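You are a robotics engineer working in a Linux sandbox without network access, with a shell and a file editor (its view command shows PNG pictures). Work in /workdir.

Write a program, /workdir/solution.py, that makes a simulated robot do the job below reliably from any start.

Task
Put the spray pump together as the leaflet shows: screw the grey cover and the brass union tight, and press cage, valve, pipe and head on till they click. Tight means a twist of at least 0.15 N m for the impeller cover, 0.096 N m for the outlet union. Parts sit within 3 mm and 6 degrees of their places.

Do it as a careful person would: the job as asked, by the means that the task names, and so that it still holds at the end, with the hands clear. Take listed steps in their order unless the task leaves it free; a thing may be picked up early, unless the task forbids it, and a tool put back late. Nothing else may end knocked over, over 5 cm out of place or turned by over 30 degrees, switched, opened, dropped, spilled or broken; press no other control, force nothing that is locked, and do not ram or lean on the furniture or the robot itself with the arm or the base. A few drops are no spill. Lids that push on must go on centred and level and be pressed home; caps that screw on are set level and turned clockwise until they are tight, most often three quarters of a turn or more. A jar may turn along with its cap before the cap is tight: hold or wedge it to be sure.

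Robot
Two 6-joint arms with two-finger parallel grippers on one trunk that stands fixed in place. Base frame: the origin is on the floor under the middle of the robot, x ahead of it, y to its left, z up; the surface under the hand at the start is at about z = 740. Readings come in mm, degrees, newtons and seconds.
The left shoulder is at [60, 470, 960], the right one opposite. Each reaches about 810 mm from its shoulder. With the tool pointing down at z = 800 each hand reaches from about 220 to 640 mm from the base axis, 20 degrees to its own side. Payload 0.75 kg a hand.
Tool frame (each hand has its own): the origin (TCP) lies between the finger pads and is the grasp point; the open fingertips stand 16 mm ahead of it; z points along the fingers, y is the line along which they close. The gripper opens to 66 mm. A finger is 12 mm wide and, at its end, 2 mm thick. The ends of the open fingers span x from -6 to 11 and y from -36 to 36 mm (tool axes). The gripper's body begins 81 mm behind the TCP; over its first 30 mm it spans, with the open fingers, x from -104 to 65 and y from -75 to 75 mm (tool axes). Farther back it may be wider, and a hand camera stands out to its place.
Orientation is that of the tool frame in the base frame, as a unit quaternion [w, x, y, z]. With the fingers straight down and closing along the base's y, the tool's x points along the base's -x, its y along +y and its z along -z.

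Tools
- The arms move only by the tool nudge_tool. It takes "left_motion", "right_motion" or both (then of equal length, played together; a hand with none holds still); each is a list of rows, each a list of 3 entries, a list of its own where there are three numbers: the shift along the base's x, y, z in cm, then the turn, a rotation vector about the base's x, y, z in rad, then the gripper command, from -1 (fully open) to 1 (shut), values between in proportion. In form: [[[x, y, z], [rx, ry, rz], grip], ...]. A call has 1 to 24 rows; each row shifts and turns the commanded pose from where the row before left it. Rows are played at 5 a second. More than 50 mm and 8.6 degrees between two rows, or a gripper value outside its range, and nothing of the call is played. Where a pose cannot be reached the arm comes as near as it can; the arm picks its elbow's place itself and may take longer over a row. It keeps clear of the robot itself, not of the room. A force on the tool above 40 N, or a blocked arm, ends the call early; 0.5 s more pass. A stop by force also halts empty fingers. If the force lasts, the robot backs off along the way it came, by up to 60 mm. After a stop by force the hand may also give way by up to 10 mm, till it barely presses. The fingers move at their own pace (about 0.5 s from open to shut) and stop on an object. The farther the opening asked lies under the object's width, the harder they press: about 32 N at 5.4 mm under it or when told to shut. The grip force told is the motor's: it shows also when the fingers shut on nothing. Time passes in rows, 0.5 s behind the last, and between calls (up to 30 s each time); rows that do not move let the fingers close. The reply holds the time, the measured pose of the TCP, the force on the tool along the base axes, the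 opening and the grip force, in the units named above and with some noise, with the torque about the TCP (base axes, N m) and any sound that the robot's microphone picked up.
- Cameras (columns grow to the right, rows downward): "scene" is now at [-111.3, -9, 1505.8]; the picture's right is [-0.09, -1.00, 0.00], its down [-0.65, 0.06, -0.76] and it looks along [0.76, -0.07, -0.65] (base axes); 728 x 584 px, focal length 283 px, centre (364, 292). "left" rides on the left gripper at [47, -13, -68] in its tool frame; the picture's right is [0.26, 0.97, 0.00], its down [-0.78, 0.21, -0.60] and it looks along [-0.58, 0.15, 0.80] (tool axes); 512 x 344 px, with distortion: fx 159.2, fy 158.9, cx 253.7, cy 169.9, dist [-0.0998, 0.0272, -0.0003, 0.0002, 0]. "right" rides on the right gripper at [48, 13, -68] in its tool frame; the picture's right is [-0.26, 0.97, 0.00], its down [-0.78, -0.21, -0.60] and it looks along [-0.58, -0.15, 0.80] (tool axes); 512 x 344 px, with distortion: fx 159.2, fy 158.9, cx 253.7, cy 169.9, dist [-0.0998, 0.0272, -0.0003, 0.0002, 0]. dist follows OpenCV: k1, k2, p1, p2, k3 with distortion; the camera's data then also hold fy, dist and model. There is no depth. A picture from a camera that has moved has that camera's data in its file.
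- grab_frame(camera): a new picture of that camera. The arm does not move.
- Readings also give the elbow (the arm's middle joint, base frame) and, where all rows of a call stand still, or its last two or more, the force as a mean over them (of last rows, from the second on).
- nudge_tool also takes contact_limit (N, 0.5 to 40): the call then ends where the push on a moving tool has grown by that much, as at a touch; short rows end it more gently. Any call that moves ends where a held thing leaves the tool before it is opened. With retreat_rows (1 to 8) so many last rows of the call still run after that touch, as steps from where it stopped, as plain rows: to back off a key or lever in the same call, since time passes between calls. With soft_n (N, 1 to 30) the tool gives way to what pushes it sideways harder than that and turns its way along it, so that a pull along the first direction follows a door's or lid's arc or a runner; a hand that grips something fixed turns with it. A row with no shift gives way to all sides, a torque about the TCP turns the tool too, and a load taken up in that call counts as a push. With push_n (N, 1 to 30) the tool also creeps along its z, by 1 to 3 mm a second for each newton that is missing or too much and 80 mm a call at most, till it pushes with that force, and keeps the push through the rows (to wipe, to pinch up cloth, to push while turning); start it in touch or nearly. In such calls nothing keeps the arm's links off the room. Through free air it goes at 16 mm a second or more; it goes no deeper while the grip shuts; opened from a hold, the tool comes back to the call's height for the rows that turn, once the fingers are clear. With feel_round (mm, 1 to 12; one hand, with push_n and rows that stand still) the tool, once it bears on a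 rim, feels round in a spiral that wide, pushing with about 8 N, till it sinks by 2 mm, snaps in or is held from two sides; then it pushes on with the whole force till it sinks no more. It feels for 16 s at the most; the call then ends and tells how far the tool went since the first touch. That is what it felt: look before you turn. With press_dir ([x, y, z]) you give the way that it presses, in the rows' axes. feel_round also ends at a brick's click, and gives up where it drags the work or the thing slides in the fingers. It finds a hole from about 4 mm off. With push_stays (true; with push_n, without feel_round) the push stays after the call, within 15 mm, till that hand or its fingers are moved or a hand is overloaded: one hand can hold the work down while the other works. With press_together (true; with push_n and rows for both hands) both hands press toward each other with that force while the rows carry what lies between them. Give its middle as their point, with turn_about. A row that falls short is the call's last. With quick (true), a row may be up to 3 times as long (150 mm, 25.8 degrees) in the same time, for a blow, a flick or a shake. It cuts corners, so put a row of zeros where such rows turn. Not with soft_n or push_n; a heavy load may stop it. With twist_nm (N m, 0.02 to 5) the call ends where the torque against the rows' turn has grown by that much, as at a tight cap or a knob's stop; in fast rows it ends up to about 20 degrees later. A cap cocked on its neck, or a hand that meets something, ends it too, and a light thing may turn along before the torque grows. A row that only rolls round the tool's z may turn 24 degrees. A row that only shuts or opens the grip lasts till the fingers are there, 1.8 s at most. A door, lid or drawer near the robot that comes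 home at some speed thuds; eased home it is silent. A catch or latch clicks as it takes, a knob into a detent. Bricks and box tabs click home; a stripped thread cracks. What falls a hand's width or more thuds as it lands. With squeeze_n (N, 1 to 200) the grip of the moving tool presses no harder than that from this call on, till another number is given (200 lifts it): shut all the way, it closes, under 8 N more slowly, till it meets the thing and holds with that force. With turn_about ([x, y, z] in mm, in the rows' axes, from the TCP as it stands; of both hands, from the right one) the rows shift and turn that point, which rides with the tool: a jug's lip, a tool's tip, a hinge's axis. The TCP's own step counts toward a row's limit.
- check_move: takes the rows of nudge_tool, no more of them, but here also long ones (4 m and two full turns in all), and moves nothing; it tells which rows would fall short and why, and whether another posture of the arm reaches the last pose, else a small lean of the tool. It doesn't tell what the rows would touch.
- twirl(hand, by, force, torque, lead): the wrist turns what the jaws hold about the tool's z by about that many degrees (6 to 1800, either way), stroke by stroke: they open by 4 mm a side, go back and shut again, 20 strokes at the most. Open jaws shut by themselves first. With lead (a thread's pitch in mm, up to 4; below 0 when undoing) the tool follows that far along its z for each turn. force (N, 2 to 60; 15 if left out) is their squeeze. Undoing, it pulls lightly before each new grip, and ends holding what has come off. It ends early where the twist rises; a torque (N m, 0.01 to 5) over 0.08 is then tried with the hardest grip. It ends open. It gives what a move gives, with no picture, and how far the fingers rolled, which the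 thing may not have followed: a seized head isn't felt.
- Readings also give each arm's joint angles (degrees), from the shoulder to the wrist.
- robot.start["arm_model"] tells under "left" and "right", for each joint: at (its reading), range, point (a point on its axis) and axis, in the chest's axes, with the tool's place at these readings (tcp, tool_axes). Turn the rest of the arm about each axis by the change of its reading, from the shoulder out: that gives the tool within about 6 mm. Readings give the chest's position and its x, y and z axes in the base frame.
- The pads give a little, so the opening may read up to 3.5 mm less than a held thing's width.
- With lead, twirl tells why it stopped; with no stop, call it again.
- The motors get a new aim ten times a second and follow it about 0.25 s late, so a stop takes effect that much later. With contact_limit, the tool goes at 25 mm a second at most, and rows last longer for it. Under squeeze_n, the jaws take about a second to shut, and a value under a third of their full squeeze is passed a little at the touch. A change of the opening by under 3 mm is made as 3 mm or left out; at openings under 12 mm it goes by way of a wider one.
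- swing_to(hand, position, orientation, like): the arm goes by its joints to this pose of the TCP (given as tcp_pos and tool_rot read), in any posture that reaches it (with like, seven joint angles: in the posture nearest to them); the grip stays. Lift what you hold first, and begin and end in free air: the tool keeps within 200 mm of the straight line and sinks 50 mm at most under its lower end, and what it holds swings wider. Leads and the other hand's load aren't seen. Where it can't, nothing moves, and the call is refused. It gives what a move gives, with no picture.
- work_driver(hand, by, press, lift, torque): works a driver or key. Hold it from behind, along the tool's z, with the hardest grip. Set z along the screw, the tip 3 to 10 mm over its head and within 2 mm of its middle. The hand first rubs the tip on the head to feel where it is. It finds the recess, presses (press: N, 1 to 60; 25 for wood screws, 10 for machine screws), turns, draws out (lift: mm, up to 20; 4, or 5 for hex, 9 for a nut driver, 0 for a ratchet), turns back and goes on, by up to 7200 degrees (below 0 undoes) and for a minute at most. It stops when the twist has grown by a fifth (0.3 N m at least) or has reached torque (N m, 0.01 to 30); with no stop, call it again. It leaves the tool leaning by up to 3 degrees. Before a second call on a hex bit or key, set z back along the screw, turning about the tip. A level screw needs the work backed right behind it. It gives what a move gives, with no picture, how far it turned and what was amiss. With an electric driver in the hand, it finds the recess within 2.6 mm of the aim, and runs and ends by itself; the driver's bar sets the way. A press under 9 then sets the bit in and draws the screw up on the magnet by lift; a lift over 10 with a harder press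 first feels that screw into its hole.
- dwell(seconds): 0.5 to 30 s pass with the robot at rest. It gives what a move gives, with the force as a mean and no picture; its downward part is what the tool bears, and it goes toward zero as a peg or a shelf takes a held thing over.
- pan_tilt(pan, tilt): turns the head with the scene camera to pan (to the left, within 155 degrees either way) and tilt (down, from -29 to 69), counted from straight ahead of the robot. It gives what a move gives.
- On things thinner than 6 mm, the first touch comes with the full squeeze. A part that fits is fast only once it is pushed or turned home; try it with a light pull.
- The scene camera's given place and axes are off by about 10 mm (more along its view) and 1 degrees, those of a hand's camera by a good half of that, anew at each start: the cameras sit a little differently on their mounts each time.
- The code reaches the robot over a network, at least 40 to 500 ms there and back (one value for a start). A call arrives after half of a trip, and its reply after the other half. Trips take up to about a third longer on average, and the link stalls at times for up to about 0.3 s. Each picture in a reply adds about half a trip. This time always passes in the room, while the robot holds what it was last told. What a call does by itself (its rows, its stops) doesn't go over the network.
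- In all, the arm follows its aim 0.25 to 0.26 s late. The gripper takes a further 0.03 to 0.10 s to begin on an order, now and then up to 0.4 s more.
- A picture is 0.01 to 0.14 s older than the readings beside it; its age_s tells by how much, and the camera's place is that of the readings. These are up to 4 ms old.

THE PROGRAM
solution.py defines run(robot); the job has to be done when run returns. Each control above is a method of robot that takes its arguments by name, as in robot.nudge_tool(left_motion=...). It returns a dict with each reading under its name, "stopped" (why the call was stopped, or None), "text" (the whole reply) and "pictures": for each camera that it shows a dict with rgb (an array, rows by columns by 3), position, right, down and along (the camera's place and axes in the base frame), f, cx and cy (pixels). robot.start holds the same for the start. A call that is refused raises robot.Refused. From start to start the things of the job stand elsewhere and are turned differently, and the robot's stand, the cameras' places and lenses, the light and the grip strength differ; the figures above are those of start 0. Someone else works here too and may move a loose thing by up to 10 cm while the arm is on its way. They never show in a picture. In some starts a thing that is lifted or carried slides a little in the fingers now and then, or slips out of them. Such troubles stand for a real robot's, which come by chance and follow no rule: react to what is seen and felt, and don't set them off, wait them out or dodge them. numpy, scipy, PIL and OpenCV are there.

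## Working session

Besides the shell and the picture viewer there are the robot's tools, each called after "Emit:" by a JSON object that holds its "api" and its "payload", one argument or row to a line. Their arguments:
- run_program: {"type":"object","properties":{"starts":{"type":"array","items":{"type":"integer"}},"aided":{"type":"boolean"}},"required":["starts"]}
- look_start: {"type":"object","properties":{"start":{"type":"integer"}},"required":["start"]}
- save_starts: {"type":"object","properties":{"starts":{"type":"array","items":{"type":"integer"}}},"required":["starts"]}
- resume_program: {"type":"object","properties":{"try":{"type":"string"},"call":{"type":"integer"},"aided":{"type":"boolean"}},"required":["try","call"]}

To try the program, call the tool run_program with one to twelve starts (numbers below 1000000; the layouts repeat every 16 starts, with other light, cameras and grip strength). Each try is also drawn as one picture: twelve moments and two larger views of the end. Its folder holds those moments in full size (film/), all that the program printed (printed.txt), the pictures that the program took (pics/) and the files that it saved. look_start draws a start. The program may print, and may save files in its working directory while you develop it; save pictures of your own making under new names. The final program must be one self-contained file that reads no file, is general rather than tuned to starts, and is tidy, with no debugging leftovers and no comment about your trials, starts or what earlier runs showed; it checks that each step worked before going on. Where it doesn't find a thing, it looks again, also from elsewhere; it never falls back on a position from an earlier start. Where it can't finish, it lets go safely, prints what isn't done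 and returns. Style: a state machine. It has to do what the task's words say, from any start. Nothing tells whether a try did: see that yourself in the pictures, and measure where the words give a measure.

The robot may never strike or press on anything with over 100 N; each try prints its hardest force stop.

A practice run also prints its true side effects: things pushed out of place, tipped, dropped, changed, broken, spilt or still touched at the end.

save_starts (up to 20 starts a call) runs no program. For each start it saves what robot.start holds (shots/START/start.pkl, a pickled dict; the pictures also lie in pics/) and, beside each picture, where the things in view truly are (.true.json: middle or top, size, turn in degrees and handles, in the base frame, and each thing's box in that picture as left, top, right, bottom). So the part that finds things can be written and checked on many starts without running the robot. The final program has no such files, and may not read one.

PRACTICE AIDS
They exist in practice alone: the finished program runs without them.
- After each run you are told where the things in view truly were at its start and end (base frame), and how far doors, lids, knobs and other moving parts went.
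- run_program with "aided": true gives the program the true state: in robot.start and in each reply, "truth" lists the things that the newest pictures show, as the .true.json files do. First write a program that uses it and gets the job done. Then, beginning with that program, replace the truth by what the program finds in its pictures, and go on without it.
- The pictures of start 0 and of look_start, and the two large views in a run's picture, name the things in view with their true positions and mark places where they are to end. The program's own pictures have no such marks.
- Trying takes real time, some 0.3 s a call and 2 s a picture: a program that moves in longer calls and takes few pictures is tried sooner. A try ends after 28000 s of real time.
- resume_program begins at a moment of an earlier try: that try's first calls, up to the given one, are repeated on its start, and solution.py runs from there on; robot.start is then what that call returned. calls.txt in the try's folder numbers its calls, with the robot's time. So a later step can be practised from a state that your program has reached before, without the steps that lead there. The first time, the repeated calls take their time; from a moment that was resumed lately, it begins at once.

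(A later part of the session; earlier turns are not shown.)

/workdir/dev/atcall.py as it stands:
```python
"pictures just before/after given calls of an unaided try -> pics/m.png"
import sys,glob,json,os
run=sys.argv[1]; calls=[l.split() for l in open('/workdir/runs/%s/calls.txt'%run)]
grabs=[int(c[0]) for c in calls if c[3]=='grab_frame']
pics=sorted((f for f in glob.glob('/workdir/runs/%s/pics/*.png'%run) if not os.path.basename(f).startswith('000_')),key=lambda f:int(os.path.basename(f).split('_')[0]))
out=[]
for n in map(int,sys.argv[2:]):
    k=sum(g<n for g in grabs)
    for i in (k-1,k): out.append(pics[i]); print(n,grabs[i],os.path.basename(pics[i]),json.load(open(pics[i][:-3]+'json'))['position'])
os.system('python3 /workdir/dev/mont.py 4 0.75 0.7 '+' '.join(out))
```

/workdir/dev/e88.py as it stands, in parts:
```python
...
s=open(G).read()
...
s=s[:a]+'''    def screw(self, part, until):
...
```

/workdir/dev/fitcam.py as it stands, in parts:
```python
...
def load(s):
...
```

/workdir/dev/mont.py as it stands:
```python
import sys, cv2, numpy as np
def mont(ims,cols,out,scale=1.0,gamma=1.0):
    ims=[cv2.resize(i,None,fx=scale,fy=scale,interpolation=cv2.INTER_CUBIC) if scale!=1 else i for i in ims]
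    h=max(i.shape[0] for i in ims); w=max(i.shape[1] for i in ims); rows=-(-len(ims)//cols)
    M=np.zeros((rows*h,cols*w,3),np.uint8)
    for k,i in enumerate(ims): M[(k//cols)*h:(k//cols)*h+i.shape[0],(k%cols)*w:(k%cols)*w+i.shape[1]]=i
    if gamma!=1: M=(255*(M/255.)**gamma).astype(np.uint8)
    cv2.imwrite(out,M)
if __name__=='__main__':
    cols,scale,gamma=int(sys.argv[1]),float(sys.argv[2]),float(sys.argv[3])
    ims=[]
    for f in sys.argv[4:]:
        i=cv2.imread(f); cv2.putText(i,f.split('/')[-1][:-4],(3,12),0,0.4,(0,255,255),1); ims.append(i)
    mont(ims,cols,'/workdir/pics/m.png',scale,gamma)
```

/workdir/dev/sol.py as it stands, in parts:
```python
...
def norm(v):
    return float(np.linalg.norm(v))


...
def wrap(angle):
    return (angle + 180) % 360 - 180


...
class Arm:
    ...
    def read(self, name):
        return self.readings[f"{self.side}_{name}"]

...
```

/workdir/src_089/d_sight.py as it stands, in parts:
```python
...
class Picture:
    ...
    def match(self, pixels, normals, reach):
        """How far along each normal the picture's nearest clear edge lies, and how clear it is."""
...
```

```bash
cd /workdir && python3 dev/atcall.py 089_start178 49 51 60 62 65 68 70; sed -n 75,339p src/f_plan.py
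```

```text
49 48 063_right.png [487.0, -159.8, 859.8]
49 50 065_right.png [487.4, -159.9, 859.8]
51 50 065_right.png [487.4, -159.9, 859.8]
51 52 068_right.png [484.3, -162.7, 901.4]
60 59 076_right.png [281.2, -71.1, 1001.3]
60 61 079_right.png [253.9, 41.1, 999.4]
62 61 079_right.png [253.9, 41.1, 999.4]
62 64 083_right.png [351.8, -176.4, 932.8]
65 64 083_right.png [351.8, -176.4, 932.8]
65 66 085_right.png [277.6, -75.4, 981.7]
68 66 085_right.png [277.6, -75.4, 981.7]
68 68 088_right.png [254.7, 42.7, 980.9]
70 68 088_right.png [254.7, 42.7, 980.9]
70 70 090_right.png [251.9, -102.9, 994.0]
    """A turn of the tool about the middle of its pads."""
    return pose(R, PAD - R @ PAD)


def wide_open(grip):
    return min(grip.width + CLEARANCE, 3 * grip.width, FULL_GAP)


class Planner:
    """Chooses poses and ways that the arms can reach without touching anything."""

    def __init__(self, world):
        self.world = world

    def obstacles(self, arm, *but):
        carried = (arm, self.world.held(arm) or arm)
        return [part for part in self.world.known() if part.holder not in carried and part not in but]

    def room(self, points, parts, floor=TABLE):
        """The least distance of points from the table, the wall, the robot's base plate and the given parts."""
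        least = min((points[:, 2] - floor).min(), (points[:, 1] + 590).min(),
                    np.maximum(points[:, 0] - PLATE, points[:, 2] - 840).min())
        for part in parts:
            if np.linalg.norm(points - part.middle, axis=1).min() < part.height / 2 + (95 if part.name == "body" else 50):
                least = min(least, part.distance(points, part.pose))
        return min(least, Solid.HALO - 1)

    def hand_room(self, T, gap, parts, floor=TABLE):
        """The room that the fingers and, with a wider margin, the hand's body have at a pose."""
        fingers, body = hand_points(round(min(gap, FULL_GAP)))
        return min(self.room(apply(T, fingers), parts, floor), self.room(apply(T, body), parts, floor) - 6)

    def strain(self, arm, T, margin=3):
        """How ill a tool pose suits the arm: infinite beyond its reach, and high where the leaflet may stand."""
        q = arm.joints_for(T, margin)
        if q is None:
            return math.inf
        near_limit = np.maximum(0, 15 - np.minimum(q - JOINT_LOW, JOINT_HIGH - q)).sum()
        too_far = (apply(T, hand_points(FULL_GAP)[1]) @ [1, 0, -0.36]).max() + 0.36 * TABLE - LEAFLET
        return (max(0, 70 - q[2]) ** 2 / 100 + near_limit / 3 + abs(q[3]) / 60 + abs(q[5]) / 120 + max(0, 30 - q[4]) / 4
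                + max(0, too_far) / 2)

    def way(self, arm, T):
        """Joint angles along a way to a pose, over whatever stands between."""
        goal, load, parts = arm.joints_for(T, margin=-2), self.world.held(arm), self.obstacles(arm)
        if goal is None:
            raise Trouble("a pose is out of reach")
        points = np.vstack([*hand_points(round(max(arm.gap, arm.opening))), *([apply(load.local, load.rims)] if load else [])])

        def room_at(q):
            return self.room(apply(arm.forward(q), points), parts, TABLE + 25)

        def raised(q, by):
            above = arm.joints_for(shifted(arm.forward(q), by * UP))
            return q - [0, by / 9, 0, 0, 0, 0] if above is None else above

        at_ends, ways = [room_at(arm.q), room_at(goal)], []
        for first, last in ((0, 0), (40, 0), (0, 40), (40, 40), (90, 40), (40, 90), (90, 90), (150, 150), (220, 220)):
            corners = [arm.q, raised(arm.q, first), raised(goal, last), goal]
            path = [q for a, b in zip(corners, corners[1:]) if norm(b - a) > 0.01 for q in arm.joint_path(b, a)] or [goal]
            ramp = 4 * np.arange(len(path)) - 1
            wanted = np.minimum(20, np.minimum(at_ends[0] + ramp, at_ends[1] + ramp[::-1]))
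            ways.append(((wanted - [room_at(q) for q in path]).max(), path))
            if ways[-1][0] <= 0:
                break
        return cheapest(ways)[0][1]

    def views(self, arm, target, distance, count, slope=0, across=(0, 0, 0)):
        """Tool poses, with their costs, from which the hand camera has a point in clear sight from sides that differ.

        Views are preferred that slope so far from the vertical, and that look across the given direction.
        """
        found, chosen = [], []
        usual = list(itertools.product((-40, 0, 40), (-15, 0, 15, 30, 45), (-70, 0, 70)))
        awkward = list(itertools.product((-80, -40, 0, 40, 80), (-45, -30, -15, 0, 15), (-150, -110, 0, 110, 150)))
        for index, (turn, lean, roll) in enumerate(usual + awkward):
            if index == len(usual) and len(found) >= 2 * count:
                break
            R = tool_axes(arm.bearing(target) + turn, lean, roll)
            T = pose(R, target - R @ (SIGHT * distance + arm.mount[:3, 3]))
            cost = self.strain(arm, T) + abs(angle_between(R @ SIGHT, -UP) - slope) / 15 + 40 * (R @ SIGHT @ across) ** 2
            if cost < math.inf and self.hand_room(T, FULL_GAP, self.obstacles(arm), TABLE + 25) > 12:
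                found.append(Setting(cost, T))
        for _ in range(min(count, len(found))):
            chosen.append(min(found, key=lambda view: view.cost + sum(
                max(0, 40 - angle_between(view.tool[:3, :3] @ SIGHT, other.tool[:3, :3] @ SIGHT)) / 5 for other in chosen)))
        return chosen

    def holds(self, arm, part, at, failed=(), turns=TOOL_TURNS):
        """The best way to take a part that is at a pose, for each grip and slant. Ways that failed are shunned."""
        tilt, others, best = angle_between(at[:3, 2], UP), self.obstacles(arm, part), {}
        frame = at[:3, :3] if part.name == "body" else turn_onto(UP, at[:3, 2]) @ rot_z(heading_of(at[:3, 2]) if tilt > 5 else 0)
        floor = min(apply(at, part.rims)[:, 2].min(), BOARD)
        grips = [GRIPS["body"][self.world.parts["cover"].done]] if part.name == "body" else GRIPS[part.name]
        for grip, (index, (slant, R)) in itertools.product(grips, enumerate(turns)):
            R, key = frame @ R, (grip, index if part.name == "body" else slant)
            T = pose(R, apply(at, [grip.x, 0, grip.height]) - R @ grip_point(arm, grip))
            if grip.wall and at[2, 3] > BOARD + 6:
                # With the outer finger lower, the inner one scrapes over the peg and does not ride up over the seal.
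                T = T @ about_pad(from_rotvec([-0.21 * arm.sign, 0, 0]))
                R = T[:3, :3]
            if abs(R[2, 1]) > 0.52 or R[2, 2] > -0.35 or (grip.wall and abs(slant) > 50):
                continue
            fingers = hand_points(round(grip.width) + 2)[0]
            sunk = max(0, floor + 1 - apply(T, fingers)[:, 2].min())
            T = shifted(T, sunk * UP)
            before = shifted(T, 22 * unit(UP - R[:, 2]))
            cost = max(self.strain(arm, T), self.strain(arm, shifted(T, 35 * UP))) + sunk
            cost += 12 * abs(R[2, 1]) + 60 * max(0, abs(R[2, 1]) - 0.35, R[2, 2] + 0.45)
            cost += sum(8 * math.exp(-np.degrees(norm(to_rotvec(R @ U[:3, :3].T))) / 40) for U in failed)
            if part.name == "body":
                cost += 6 * abs(R[:, 0] @ at[:3, 0]) + (slant / 11) ** 2
            if grip.wall:
                cost += 0.7 * abs(slant) + (tilt > 9) * (apply(at, part.rims)[:, 2].max() - apply(T, PAD)[2])
            if sunk > 5 or cost >= best.get(key, NO_SETTING).cost or part.distance(apply(T, fingers), at) < 0:
                continue
            room = min(self.hand_room(U, wide_open(grip), others, floor - 8) for U in (T, before))
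            cost += max(0, 8 - room) + 3 * max(0, -room) + max(0, BOSS + 7 - apply(T, hand_points(FULL_GAP)[1])[:, 2].min()) / 2
            if room > -4 and self.hand_room(T, grip.width, [], floor) > 0 and cost < best.get(key, NO_SETTING).cost:
                best[key] = Hold(cost, arm, grip, slant, T)
        return list(best.values())

    def setting(self, arm, part, local, width, at):
        """The best tool pose that brings a part, held at local, to a pose; a round part may be spun about its axis."""
        options, best, others = [], NO_SETTING, self.obstacles(arm, part)
        for spin in (0,) if part.name == "body" else range(0, 360, 10):
            T = at @ pose(rot_z(spin)) @ inverse(local)
            if T[2, 2] < -0.2:
                options.append(Setting(max(self.strain(arm, T), self.strain(arm, shifted(T, 45 * UP))), T))
        for cost, T in cheapest(options):
            if cost >= best.cost:
                break
            room = self.hand_room(T, width + RELEASE, others, TABLE - 1)
            if room > 0 and cost + max(0, 4 - room) < best.cost:
                best = Setting(cost + max(0, 4 - room), T)
        return best

    def seating(self, arm, part, local, grip):
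        """The best tool pose for letting a part go at its seat. One that is not fixed may drop the last bit."""
        seat, best, width = SEATS[part.name], NO_SETTING, grip.width
        if grip.wall:
            return self.setting(arm, part, local, width, pose(p=self.world.body.point(seat.entry + 6, seat.x)))
        for drop in (0,) if seat.fixing else (1, 4, 7, 11, 15):
            height = (seat.stop if seat.fixing == "screw" else seat.home) + drop
            if drop / 2 < best.cost and height < seat.entry - 1:
                cost, T = self.setting(arm, part, local, width, pose(p=self.world.body.point(height, seat.x)))
                best = cheapest([best, Setting(cost + drop / 2, T)])[0]
        return best

    def peep(self, arm, T, point, clearance):
        """A tool pose near the given one from which the held part and the fingers do not hide a point."""
        ray = unit(PAD - arm.mount[:3, 3])
        clear = T[:3, :3] @ unit(np.cross([0, 1, 0], ray))
        for lift in (0, 15, 30):
            lacking = clearance - (point - apply(T, PAD) - lift * UP) @ clear
            U = shifted(T, lift * UP - unit(clear * [1, 1, 0]) * np.clip(lacking, 0, 45))
            if self.strain(arm, U) < math.inf and self.hand_room(U, arm.gap, self.obstacles(arm)) > 10:
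                return U
        return T

    def spare_spot(self, arm, part):
        """A free place on the table that an arm reaches well."""
        others = self.obstacles(arm, part)
        spots = [np.array([x, -arm.sign * y, TABLE]) for x in (330, 360, 390) for y in range(150, 400, 30)]
        return min(spots, key=lambda spot: norm(spot[:2] - [380, -arm.sign * 220]) + sum(
            3 * max(0, (150 if other.name == "body" else 100) - norm((other.middle - spot)[:2])) for other in others))

    def bench(self):
        """Where the body's neck belongs: clear of loose parts, and well away from one that could not be taken beside it."""
        body = self.world.body
        loose = [part for part in self.world.known() if part.found and part.holder is None and part is not body]

        def cost(spot):
            middle, is_new = spot + rot_z(BENCH_HEADING)[:, 0] * -NECK, norm(spot - body.point(0, NECK)) > 35
            ranges = [150 if any(norm(part.middle - place) < 25 for place in part.dead_ends) else 90 * is_new for part in loose]
            crowding = sum(max(0, far - norm((part.middle - middle)[:2])) for part, far in zip(loose, ranges))
            return norm(spot - BENCHES[0]) + 4 * crowding

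        return min(BENCHES, key=cost)

    def landings(self, arm, part):
        """Poses at which a part may be set down, each with the cost of going on from there."""
        if part.name == "body":
            bench, turns = self.bench(), [(off, rot_z(BENCH_HEADING + off)) for off in range(-180, 180, 10)]
            return [Setting(abs(off) / 4 + 15 * (abs(off) > 20), pose(R, bench - R[:, 0] * NECK)) for off, R in turns]
        spot, found = self.spare_spot(arm, part), []

        def lying(tilt, heading):
            R = rot_z(heading) @ rot_y(tilt)
            return pose(R, spot - R[:, 2] * [1, 1, 0] * part.height / 2 - UP * (part.rims @ R[2]).min())

        for tilt, rest in LANDINGS[part.name]:
            for heading in range(0, 360, 30) if tilt else (0,):
                onward = [hold.cost + self.slant_cost(part, hold) for hold in self.holds(arm, part, lying(rest, heading))]
                found.append(Setting(12 + min(onward, default=math.inf) + abs(tilt - rest) / 5, lying(tilt, heading)))
        return found

    @staticmethod
    def slant_cost(part, hold):
        """A slanted tool sees the seat less well, and presses less well."""
        if abs(hold.slant) > 70 or not hold.grip.seats:
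            return math.inf
        presses = SEATS[part.name].fixing == "click"
        return (hold.slant / (12 if hold.slant > 0 else 14)) ** 2 + presses * max(0, abs(hold.slant) - 30) * 0.7

    def choose(self, part, failed):
        """How to take a part: so that it can go to its seat, or else so that it can be set down more handily. Or None."""
        for turns in (TOOL_TURNS, FINE_TURNS):
            holds = cheapest(hold for arm in self.world.arms for hold in self.holds(arm, part, part.pose, failed, turns))
            if len(holds) > 2:
                break
        best = Hold(math.inf, None, None, None, None)
        direct = [] if part.name == "body" else holds
        for hold in cheapest(hold._replace(cost=hold.cost + self.slant_cost(part, hold)) for hold in direct):
            if hold.cost < best.cost:
                cost = hold.cost + self.seating(hold.arm, part, inverse(hold.tool) @ part.pose, hold.grip).cost
                best = cheapest([best, hold._replace(cost=cost)])[0]
        for arm in self.world.arms:
            own = [hold for hold in holds if hold.arm is arm]
            for onward, at in cheapest(self.landings(arm, part)) if own and own[0].cost + 14 < best.cost else ():
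                for hold in itertools.takewhile(lambda hold: hold.cost + onward < best.cost, own):
                    cost = hold.cost + onward + self.setting(arm, part, inverse(hold.tool) @ part.pose, hold.grip.width, at).cost
                    best = cheapest([best, hold._replace(cost=cost, direct=False)])[0]
        return None if best.arm is None else best

    def dragging(self, part):
        """The arm and the tool pose that put the open fingertips beside a part, as deep as they reach.

        The tool points away from the shoulder at a far part, and back at one that lies close to the robot's base plate.
        """
        rims, options = apply(part.pose, part.rims), []
        for arm, share in itertools.product(self.world.arms, (-0.3, 0.1, 0.3, 0.5)):
            headings = range(135, 226, 15) if part.middle[0] < PLATE + 70 else arm.bearing(part.middle) + np.array([-10, 0, 10])
            for heading, lean, roll in itertools.product(headings, range(0, 66, 2), (0, -160, 160)):
                R, back = tool_axes(heading, lean, roll), -rot_z(heading)[:, 0]
                point = part.middle + share * ((rims - part.middle) @ back).max() * back + math.copysign(3, share) * UP
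                T = pose(R, point - R @ [PAD[0], 0, TIPS])
                cost = max(self.strain(arm, T, 0), self.strain(arm, shifted(T, 25 * UP), 0)) / 3 + 20 * share
                room = self.hand_room(T, FULL_GAP, self.obstacles(arm)) if cost < math.inf else 0
                if room > 0:
                    cost += 3 * max(0, arm.solve(T)[1] - arm.offset[1] - 68.5) + max(0, 3 - room)
                    cost += 10 * abs(math.sin(2 * math.radians(angle_between(R[:, 1], part.axis))))
                    options.append((cost + 2 * max(0, BOARD + 4 - apply(T, hand_points(FULL_GAP)[1])[:, 2].min()), arm, T))
        if not options:
            raise Trouble("it is out of reach")
        return cheapest(options)[0][1:]

    def laying(self, arm, part, width):
        """The best tool pose for setting the held part down; failing that, it keeps its attitude."""
        spot, best = self.spare_spot(arm, part), NO_SETTING
        for onward, at in cheapest(self.landings(arm, part)):
            if onward < best.cost:
                cost, T = self.setting(arm, part, part.local, width, at)
                best = cheapest([best, Setting(onward + cost, T)])[0]
        if best.tool is None:
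            turn = rot_z(arm.bearing(spot) - arm.bearing(part.middle))
            return pose(turn, spot - turn @ part.middle) @ arm.pose
        return best.tool

    def from_above(self, arm, part, point, gap):
        """The best turn of a tool that points straight down at a point, with one finger on a tilted part's high side."""
        options = [pose(tool_axes(heading), point + TIPS * UP) for heading in range(0, 360, 15)]
        others = self.obstacles(arm, part)
        return min(options, key=lambda T: self.strain(arm, T) + max(0, 8 - self.hand_room(T, gap, others))
                   + 40 * abs(T[:3, 0] @ part.axis))[:3, :3]
```

View /workdir/pics/m.png

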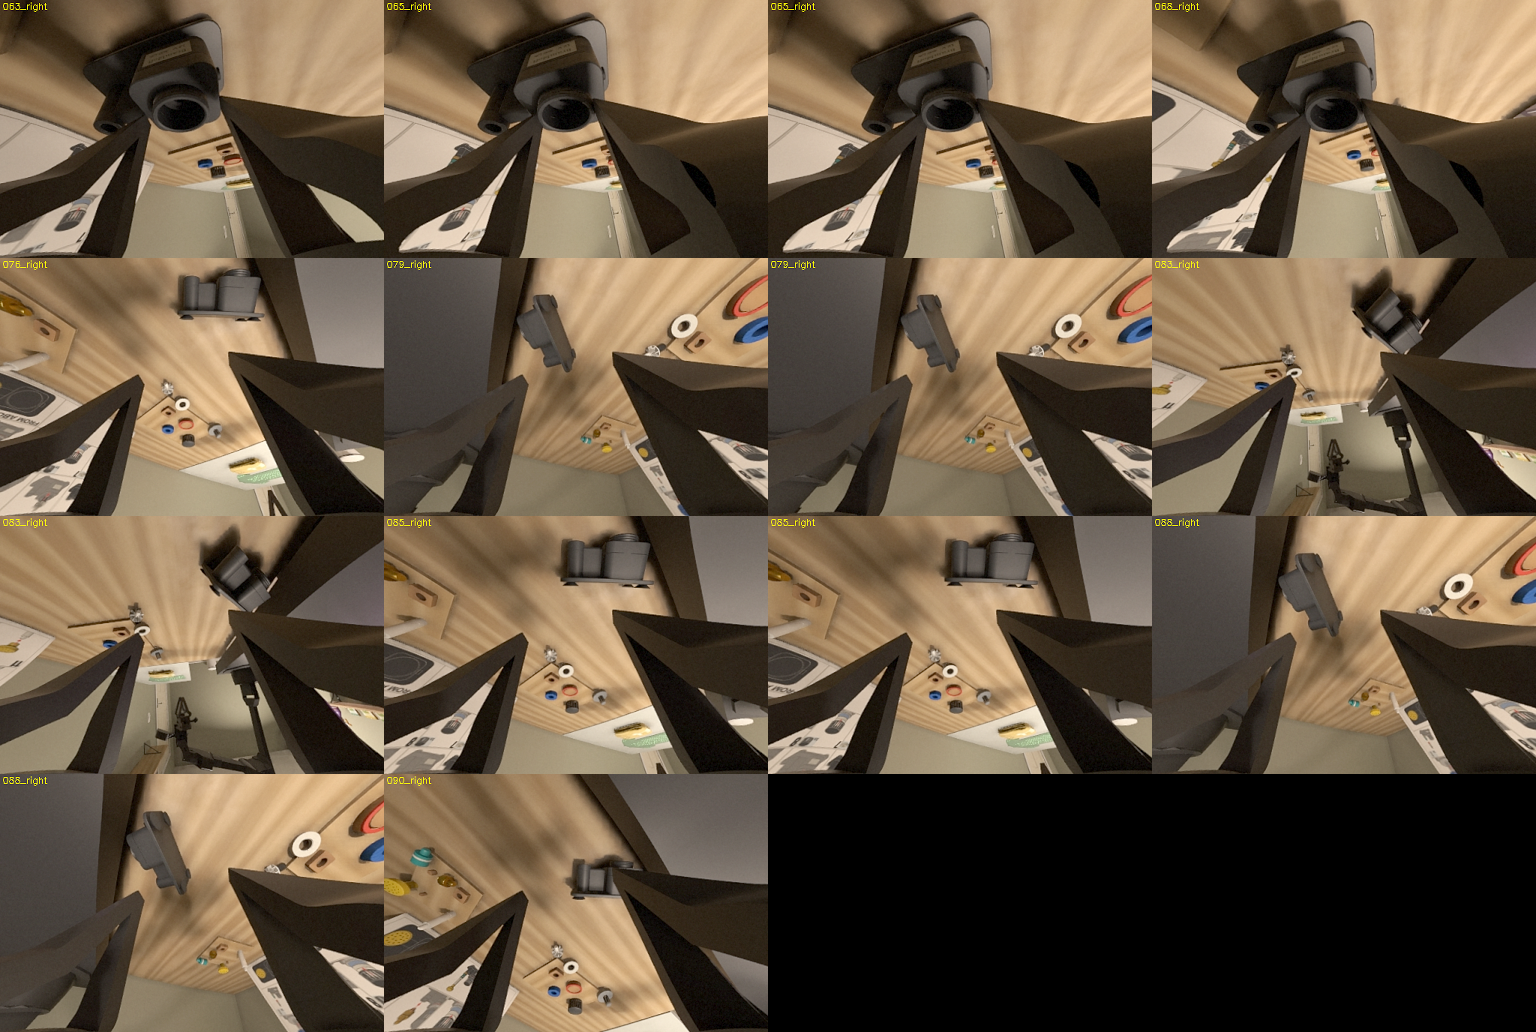

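```bash
cd /workdir && python3 - <<'EOF'
import glob,json,os
run='089_start182'
calls=[l.split() for l in open('runs/%s/calls.txt'%run)]
pics=sorted((f for f in glob.glob('runs/%s/pics/*.png'%run) if not os.path.basename(f).startswith('000_')),key=lambda f:int(os.path.basename(f).split('_')[0]))
k=0;p=0;out=[]
for c in calls:
    n=int(c[0]);t=float(c[1])
    if c[3]=='grab_frame':
        if n>=1060 and k<len(pics):
            pos=json.load(open(pics[k][:-3]+'json'))['position']; out.append('%d/%s(%d,%d,%d)'%(n,os.path.basename(pics[k])[:-4].replace('_right','r').replace('_left','l'),*pos))
        k+=1
    elif c[3]=='swing_to' and n>=1060: out.append('**SW%d@%ds**'%(n,t))
print(len(pics),k);print(' '.join(out))
EOF
```

```text
402 402
1061/1124r(267,-59,878) 1063/1126r(267,-56,856) 1072/1136r(263,-56,835) 1074/1138r(263,-56,834) 1076/1140r(264,-54,874) **SW1078@1965s** 1082/1146r(278,-46,962) 1084/1148r(245,-136,988) 1086/1150r(357,-112,996) 1088/1152r(246,-135,1025) 1090/1154r(357,-114,1035) 1093/1157r(208,-25,1042) 1096/1160r(276,-45,959) 1098/1162r(245,-135,989) 1100/1164r(357,-113,996) 1102/1166r(320,-157,882) 1104/1168r(186,-81,880) 1107/1172r(370,-59,911) 1110/1175r(237,-148,949) 1113/1178r(268,-145,853) 1117/1182r(243,-100,987) 1119/1184r(154,-206,935) 1122/1187l(234,80,976) 1124/1189l(138,188,938) 1127/1192r(385,-140,974) 1129/1194r(416,-264,907) 1132/1197l(383,118,969) 1134/1199l(422,252,910) 1138/1203r(261,-117,879) 1142/1208r(269,-146,850) 1146/1212r(267,-83,853) **SW1148@2195s** 1152/1218r(276,-49,964) 1154/1220r(245,-131,987) 1156/1222r(358,-115,996) 1158/1224r(176,-61,986) 1160/1226r(109,-179,937) 1162/1228r(242,-99,983) 1164/1230r(155,-206,937) 1167/1233l(235,81,974) 1169/1235l(139,189,936) 1172/1238r(240,-280,987) 1174/1240r(162,-365,952) 1176/1242r(387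,-144,962) 1178/1244r(417,-263,909) 1181/1247l(383,120,969) 1183/1250l(423,251,912) 1187/1254r(262,-116,879) 1191/1258r(269,-141,857) 1195/1262r(267,-85,850) **SW1197@2336s** 1201/1268r(278,-45,960) 1203/1270r(242,-138,987) 1205/1272r(358,-114,995) 1207/1274r(175,-60,986) 1209/1276r(107,-179,938) 1211/1278r(246,-101,980) 1213/1280r(155,-204,938) 1216/1283l(236,81,976) 1218/1285l(138,187,935) 1221/1288r(242,-280,986) 1223/1291r(159,-365,951) 1225/1293r(387,-143,963) 1227/1295r(420,-265,907) 1230/1298l(383,117,970) 1232/1300l(422,252,910) 1236/1304r(267,-144,851) 1240/1308l(242,262,979) 1242/1310l(169,352,956) 1245/1313r(427,-273,984) 1247/1315r(296,-308,936) 1249/1317r(455,-160,940) 1251/1319r(427,-8,933) 1253/1321r(237,-454,989) 1255/1323r(273,-384,968) 1258/1326l(452,150,946) 1260/1328l(585,233,931) 1262/1330l(434,255,978) 1264/1332l(295,282,938) 1267/1335r(204,-135,932) 1269/1337r(187,-234,897) 1271/1339r(177,-93,920) 1273/1341r(219,-145,921) 1275/1344r(295,-109,922) 1279/1348r(279,-47,963) 1281/1350r(244,-137,985) 1283/1352r(356,-114,997) 1287/1356r(274,-146,849) 1291/1360r(262,-123,877) 1293/1362r(260,-65,845) 1295/1364r(260,-65,843) 1297/1366r(260,-64,826) 1299/1368r(259,-64,821) 1307/1376r(272,-141,849) 1311/1381r(264,-114,878) 1314/1384r(248,-93,887) 1316/1386r(244,-89,866) 1327/1397r(235,-84,847) 1330/1400r(236,-82,847) 1332/1402r(237,-81,850) 1334/1404r(238,-80,890) 1336/1406r(384,-305,843) 1346/1416r(380,-216,930) 1348/1418r(317,-265,905) 1350/1420r(358,-123,841) 1352/1422r(358,-130,823) 1359/1429r(360,-136,804) 1361/1431r(360,-136,804) 1363/1433r(360,-137,840) 1366/1436r(259,-34,1058) 1369/1439r(295,-50,1037) 1373/1444r(281,-43,1036) 1382/1453r(310,-43,1029) 1387/1458r(318,-42,1028) 1392/1463r(319,-43,1028) 1408/1479r(319,-42,1024) 1415/1486r(273,-126,1028) 1417/1488r(385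,-135,1008) 1420/1491r(241,-13,1039) 1423/1494r(279,-49,960) 1425/1496r(243,-136,989) 1427/1498r(359,-112,997) 1429/1500r(320,-157,880) 1431/1502r(189,-79,881) 1434/1505r(370,-60,913) 1437/1508r(237,-148,946) 1439/1511r(357,-63,900) 1442/1514r(450,-52,902) 1445/1517r(415,-7,887) 1447/1519r(415,-7,866) 1450/1522r(414,-6,866) 1459/1531r(409,0,846) 1462/1534r(411,-2,848) 1464/1536r(411,-3,848) 1466/1538r(410,-4,883) 1469/1541r(387,-306,845) 1479/1551r(383,-215,932) 1481/1553r(317,-266,905) 1483/1555r(344,-126,843) 1485/1557r(348,-130,821) 1494/1566r(350,-135,803) 1496/1568r(351,-137,803) 1498/1570r(351,-137,802) 1500/1572r(350,-137,842) 1503/1575r(258,-37,1054) 1506/1578r(294,-47,1038) 1509/1582r(327,-37,1035) 1516/1589r(294,-23,1029) 1520/1593r(293,-23,1029) 1529/1602r(292,-22,1024) 1536/1609r(252,-111,1026) 1538/1611r(367,-111,1008) 1541/1614r(212,2,1044) 1543/1616r(269,-64,941) 1546/1619r(234,55,945) 1548/1621r(225,59,971) 1551/1624r(400,-35,978) 1554/1627r(239,-120,926) 1556/1629r(269,-63,960) 1558/1631r(404,-35,958) 1562/1635l(235,82,977) 1564/1637l(269,51,989) 1566/1639l(334,163,925) 1568/1642l(241,51,987) 1570/1644l(353,32,1004)
```

View /workdir/runs/089_start182/film.png

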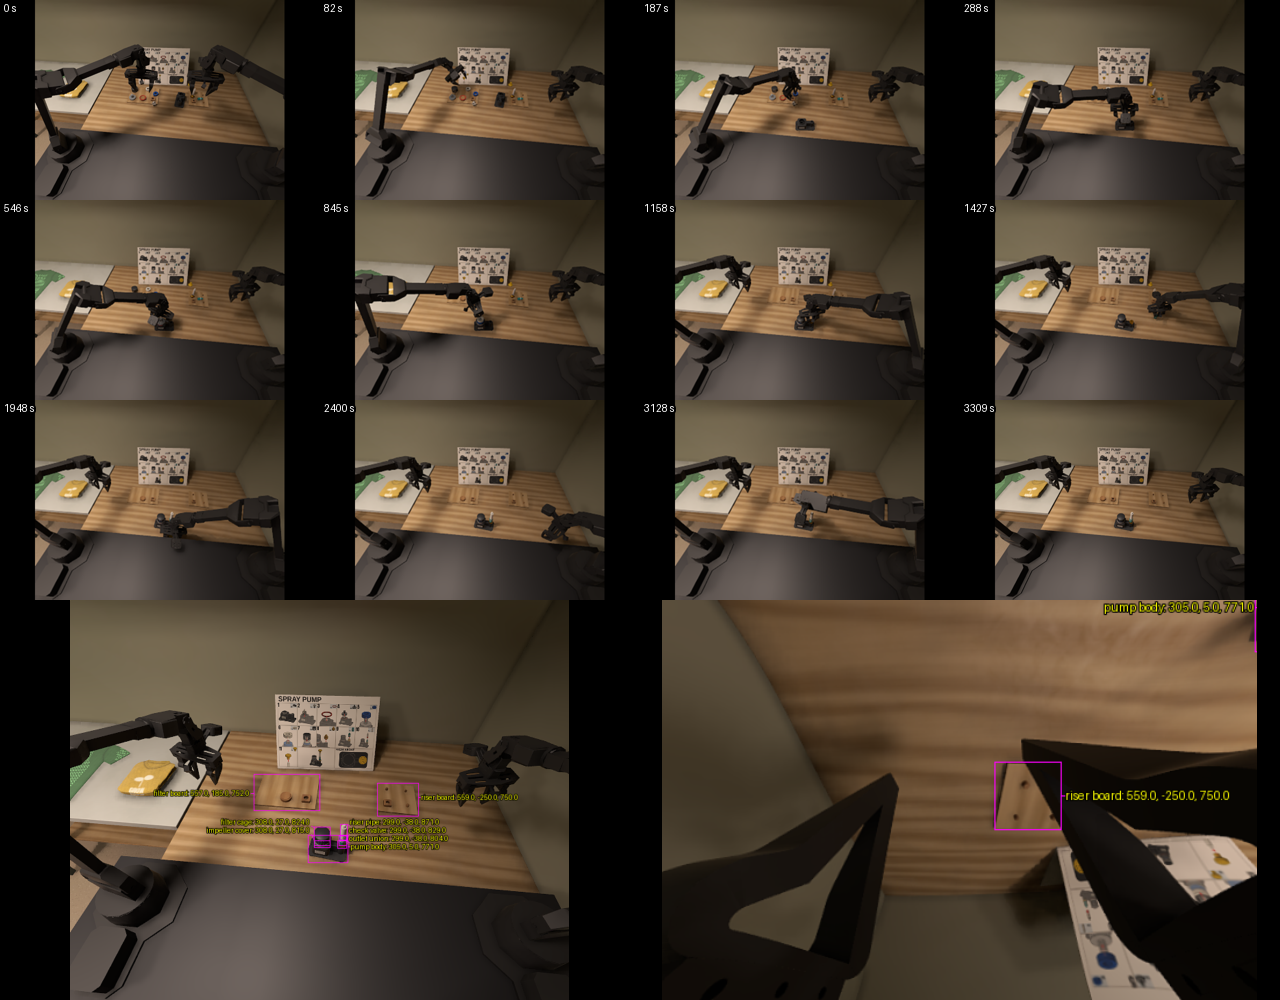

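```bash
cd /workdir && P=runs/089_start182/pics; python3 dev/mont.py 4 0.75 0.7 $P/1431_right.png $P/1433_right.png $P/1436_right.png $P/1439_right.png $P/1444_right.png $P/1453_right.png $P/1463_right.png $P/1479_right.png $P/1570_right.png $P/1575_right.png $P/1578_right.png $P/1582_right.png $P/1589_right.png $P/1593_right.png $P/1602_right.png $P/1609_right.png; python3 - <<'EOF'
import glob,json,os
run='089_start182'
calls=[l.split() for l in open('runs/%s/calls.txt'%run)]
pics=sorted((f for f in glob.glob('runs/%s/pics/*.png'%run) if not os.path.basename(f).startswith('000_')),key=lambda f:int(os.path.basename(f).split('_')[0]))
k=0;p=0;out=[]
for c in calls:
    n=int(c[0]);t=float(c[1])
    if c[3]=='grab_frame':
        if 860<n<1060 and k<len(pics):
            pos=json.load(open(pics[k][:-3]+'json'))['position']; out.append('%d/%s(%d,%d,%d)'%(n,os.path.basename(pics[k])[:-4].replace('_right','r').replace('_left','l'),*pos))
        k+=1
    elif c[3]=='swing_to' and 860<n<1060: out.append('**SW%d@%ds**'%(n,t))
print(' '.join(out))
EOF
```

```text
862/921r(536,-232,851) 864/923r(536,-232,886) 866/925r(254,-93,982) 869/928r(257,-93,959) 872/931r(257,-92,959) 877/936r(257,-93,951) 882/941r(257,-93,950) 887/946r(258,-93,950) 896/955r(257,-93,946) 910/970r(244,-135,987) 912/972r(356,-117,996) 915/975r(618,-181,878) 918/978r(620,-276,849) 920/980r(613,-207,829) 922/982r(620,-203,805) 935/995r(629,-202,779) 937/997r(628,-200,779) 939/999r(629,-199,781) 941/1001r(628,-199,814) 943/1003r(398,-212,900) **SW945@1665s** 950/1011r(276,-47,963) 952/1013r(245,-134,987) 954/1015r(357,-114,997) 957/1018r(373,-220,936) 959/1020r(285,-261,903) 961/1022r(347,-189,897) 963/1024r(349,-197,878) 971/1032r(350,-204,859) 973/1034r(350,-204,859) 975/1036r(349,-204,897) 977/1038r(377,-306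,846) 986/1048r(378,-214,930) 988/1050r(312,-263,905) 990/1052r(376,-178,894) 992/1054r(376,-185,875) 1001/1063r(375,-193,855) 1003/1065r(375,-193,855) 1005/1067r(374,-194,891) 1008/1070r(455,-268,825) 1020/1082r(381,-218,924) 1022/1084r(313,-266,902) 1024/1086r(397,-253,890) 1026/1088r(397,-252,867) 1028/1090r(398,-255,866) 1038/1101r(398,-255,844) 1040/1103r(398,-254,844) 1042/1105r(399,-254,885) **SW1044@1872s** 1049/1112r(275,-45,966) 1051/1114r(245,-133,985) 1053/1116r(357,-112,997) 1056/1119r(289,-173,908) 1058/1121r(343,-247,847)
```

View /workdir/pics/m.png

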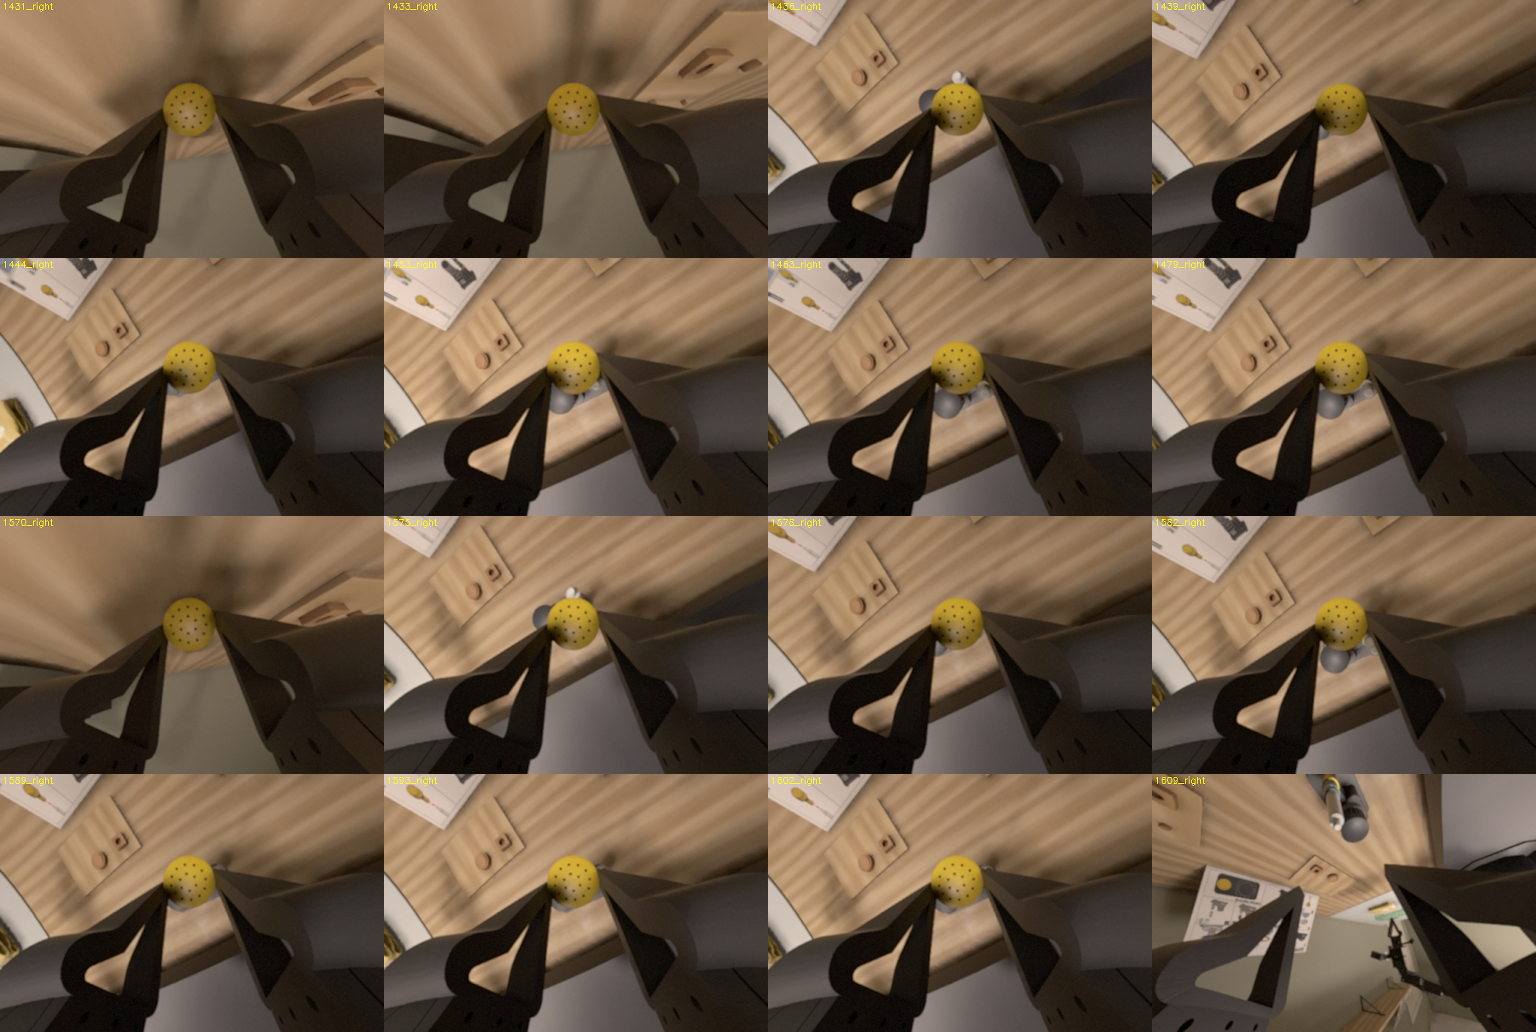

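```bash
cd /workdir/dev && cat > adopts.py <<'EOF'
"body refinds in logged runs: size of the fit against the error it left"
from viz import *
import pickle,sys,glob,re
rows=[];sizes=[]
for d in sorted(glob.glob('/workdir/runs/0[6-8]*')):
    try: log=pickle.load(open(d+'/log.pkl','rb')); txt=open(d+'/log.txt').read().split('\n')
    except Exception: continue
    byn={e['n']:e for e in log if 'fits' in e}; state=''
    for l in txt:
        m=re.match(r'\[(\d+)\] ([A-Z_]+) (\w+)',l)
        if m and m[2]!='TROUBLE': state=m[2]+' '+m[3]
        m=re.match(r'\[(\d+)\]\s+adopt body est\[(.*?)\]/\d+/(-?\d+) true\[(.*?)\]/\d+/(-?\d+)',l)
        if m and int(m[1]) in byn and 'body' in byn[int(m[1])]['fits']:
            f=byn[int(m[1])]['fits']['body']; e=np.array(m[2].split(),float)-np.array(m[4].split(),float)
            rows.append((f[2],'%s %s size %.0f agr %.2f rate %.2f err %.0f yaw %.0f'%(d[-12:],state,f[2],f[1],f[4],norm(e[:2]),wrap(int(m[3])-int(m[5])))))
    sizes+=[e['fits']['body'][2] for e in byn.values() if 'body' in e['fits']]
print(len(rows)); print('\n'.join(r[1] for r in sorted(rows)[:45])); print(np.percentile(sizes,[1,5,10,25,50,75]))
EOF
python3 adopts.py; grep -n -A48 "    def fit(self" ../src/d_sight.py | cut -c1-170; grep -n -A14 "def likeness" ../src/d_sight.py | cut -c1-170
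```

```text
13
071_start140 INSERT head size 18 agr 0.72 rate 0.82 err 9 yaw 10
071_start140 INSERT head size 34 agr 1.00 rate 1.10 err 7 yaw -1
065_start111 FETCH body size 75 agr 0.53 rate 0.97 err 6 yaw 1
068_start121 INSERT union size 92 agr 0.76 rate 0.95 err 4 yaw 0
068_start121 INSERT union size 97 agr 0.76 rate 0.93 err 3 yaw -1
068_start123 LOCATE cover size 97 agr 0.70 rate 1.12 err 28 yaw 89
071_start144 INSERT union size 100 agr 0.78 rate 0.97 err 4 yaw 1
088_start172 SCREW union size 115 agr 0.69 rate 0.93 err 4 yaw 0
065_start101 SCREW union size 148 agr 0.59 rate 0.92 err 5 yaw -1
065_start101 SCREW union size 155 agr 0.64 rate 0.92 err 4 yaw 0
065_start111 FETCH body size 195 agr 0.48 rate 0.85 err 6 yaw 4
065_start111 FETCH body size 234 agr 0.46 rate 0.87 err 4 yaw 5
065_start111 FETCH body size 266 agr 0.46 rate 0.81 err 1 yaw -2
[  0.    0.    0.   50.  125.2 152.6]
201:    def fit(self, solids, M, spread, others=(), twist=None):
202-        """Fits solids that are believed at M, within a spread, to the picture's edges."""
203-        if twist is None:
204-            twist = self.explore(solids, M, spread, others, self.search(solids, M, spread, others))
205-        prior = np.zeros((9, 9))
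206-        prior[:6, :6] = np.linalg.inv(spread + 1e-9 * np.eye(6))
207-        prior[6:, 6:] = np.diag(1 / np.array([0.3, 0.15, 0.15]) ** 2)
208-        for reach in (2.5, 2, 2, 2):
209-            _, pixels, normals, gain, weights = self.outline(solids, M @ from_twist(twist), others)
210-            if len(pixels) < 8:
211-                return Fit(M, 0.0, 0.0, 0.0, np.zeros((6, 6)), np.zeros(6))
212-            offsets, clear = self.match(pixels, normals, reach)
213-            J, wanted, x = np.c_[gain, weights == 1, normals], offsets + gain @ twist, np.r_[twist, 0, 0, 0]
214-            for _ in range(4):
215-                trust = clear * weights / (1 + ((wanted - J @ x) / (0.3 * reach)) ** 2) ** 2 / 0.7 ** 2
216-                H, pull = J.T @ (J * trust[:, None]), J.T @ (trust * wanted)
217-                x = np.linalg.solve(H + prior, pull)
218-            twist = x[:6]
219-        blur = H[:6, 6:] @ np.linalg.inv((H + prior)[6:, 6:])
220-        agreement = (clear * (np.abs(wanted - J @ x) < 0.8)) @ weights / weights.sum()
221-        return Fit(M @ from_twist(twist), agreement, weights.sum(), math.sqrt(twist @ prior[:6, :6] @ twist),
222-                   H[:6, :6] - blur @ H[6:, :6], pull[:6] - blur @ pull[6:])
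223-
224-
225-Fit = namedtuple("Fit", "pose agreement size surprise information pull")
116:    def likeness(self, stain, solids, M):
117-        """How much of the stain a silhouette holds, how much lies round it, and how much lighter it is than that."""
118-        mask, corner = self.silhouette(solids, M)
119-        stain, free, light = (window(image, corner, mask.shape) for image in (stain, self.free, self.light))
120-        inside = (mask > 0) & (free > 0)
121-        band = (grown(mask, 6) > grown(mask, 2)) & (free > 0)
122-        if inside.sum() < 10 or band.sum() < 10:
123-            return 0.0, 0.0, 0.0
124-        return stain[inside].mean(), stain[band].mean(), np.median(light[inside]) - np.median(light[band])
125-
126-    def outline(self, solids, M, others=()):
127-        """The visible edge points of solids at pose M: places, pixels, normals, their gain for a twist, weights."""
128-        eye = inverse(M)[:3, 3]
129-        points, tangents, outward, weights = (np.concatenate(c) for c in zip(*[s.edges(eye) for s in solids if s.sharp]))
130-        seen = apply(M, points)
```

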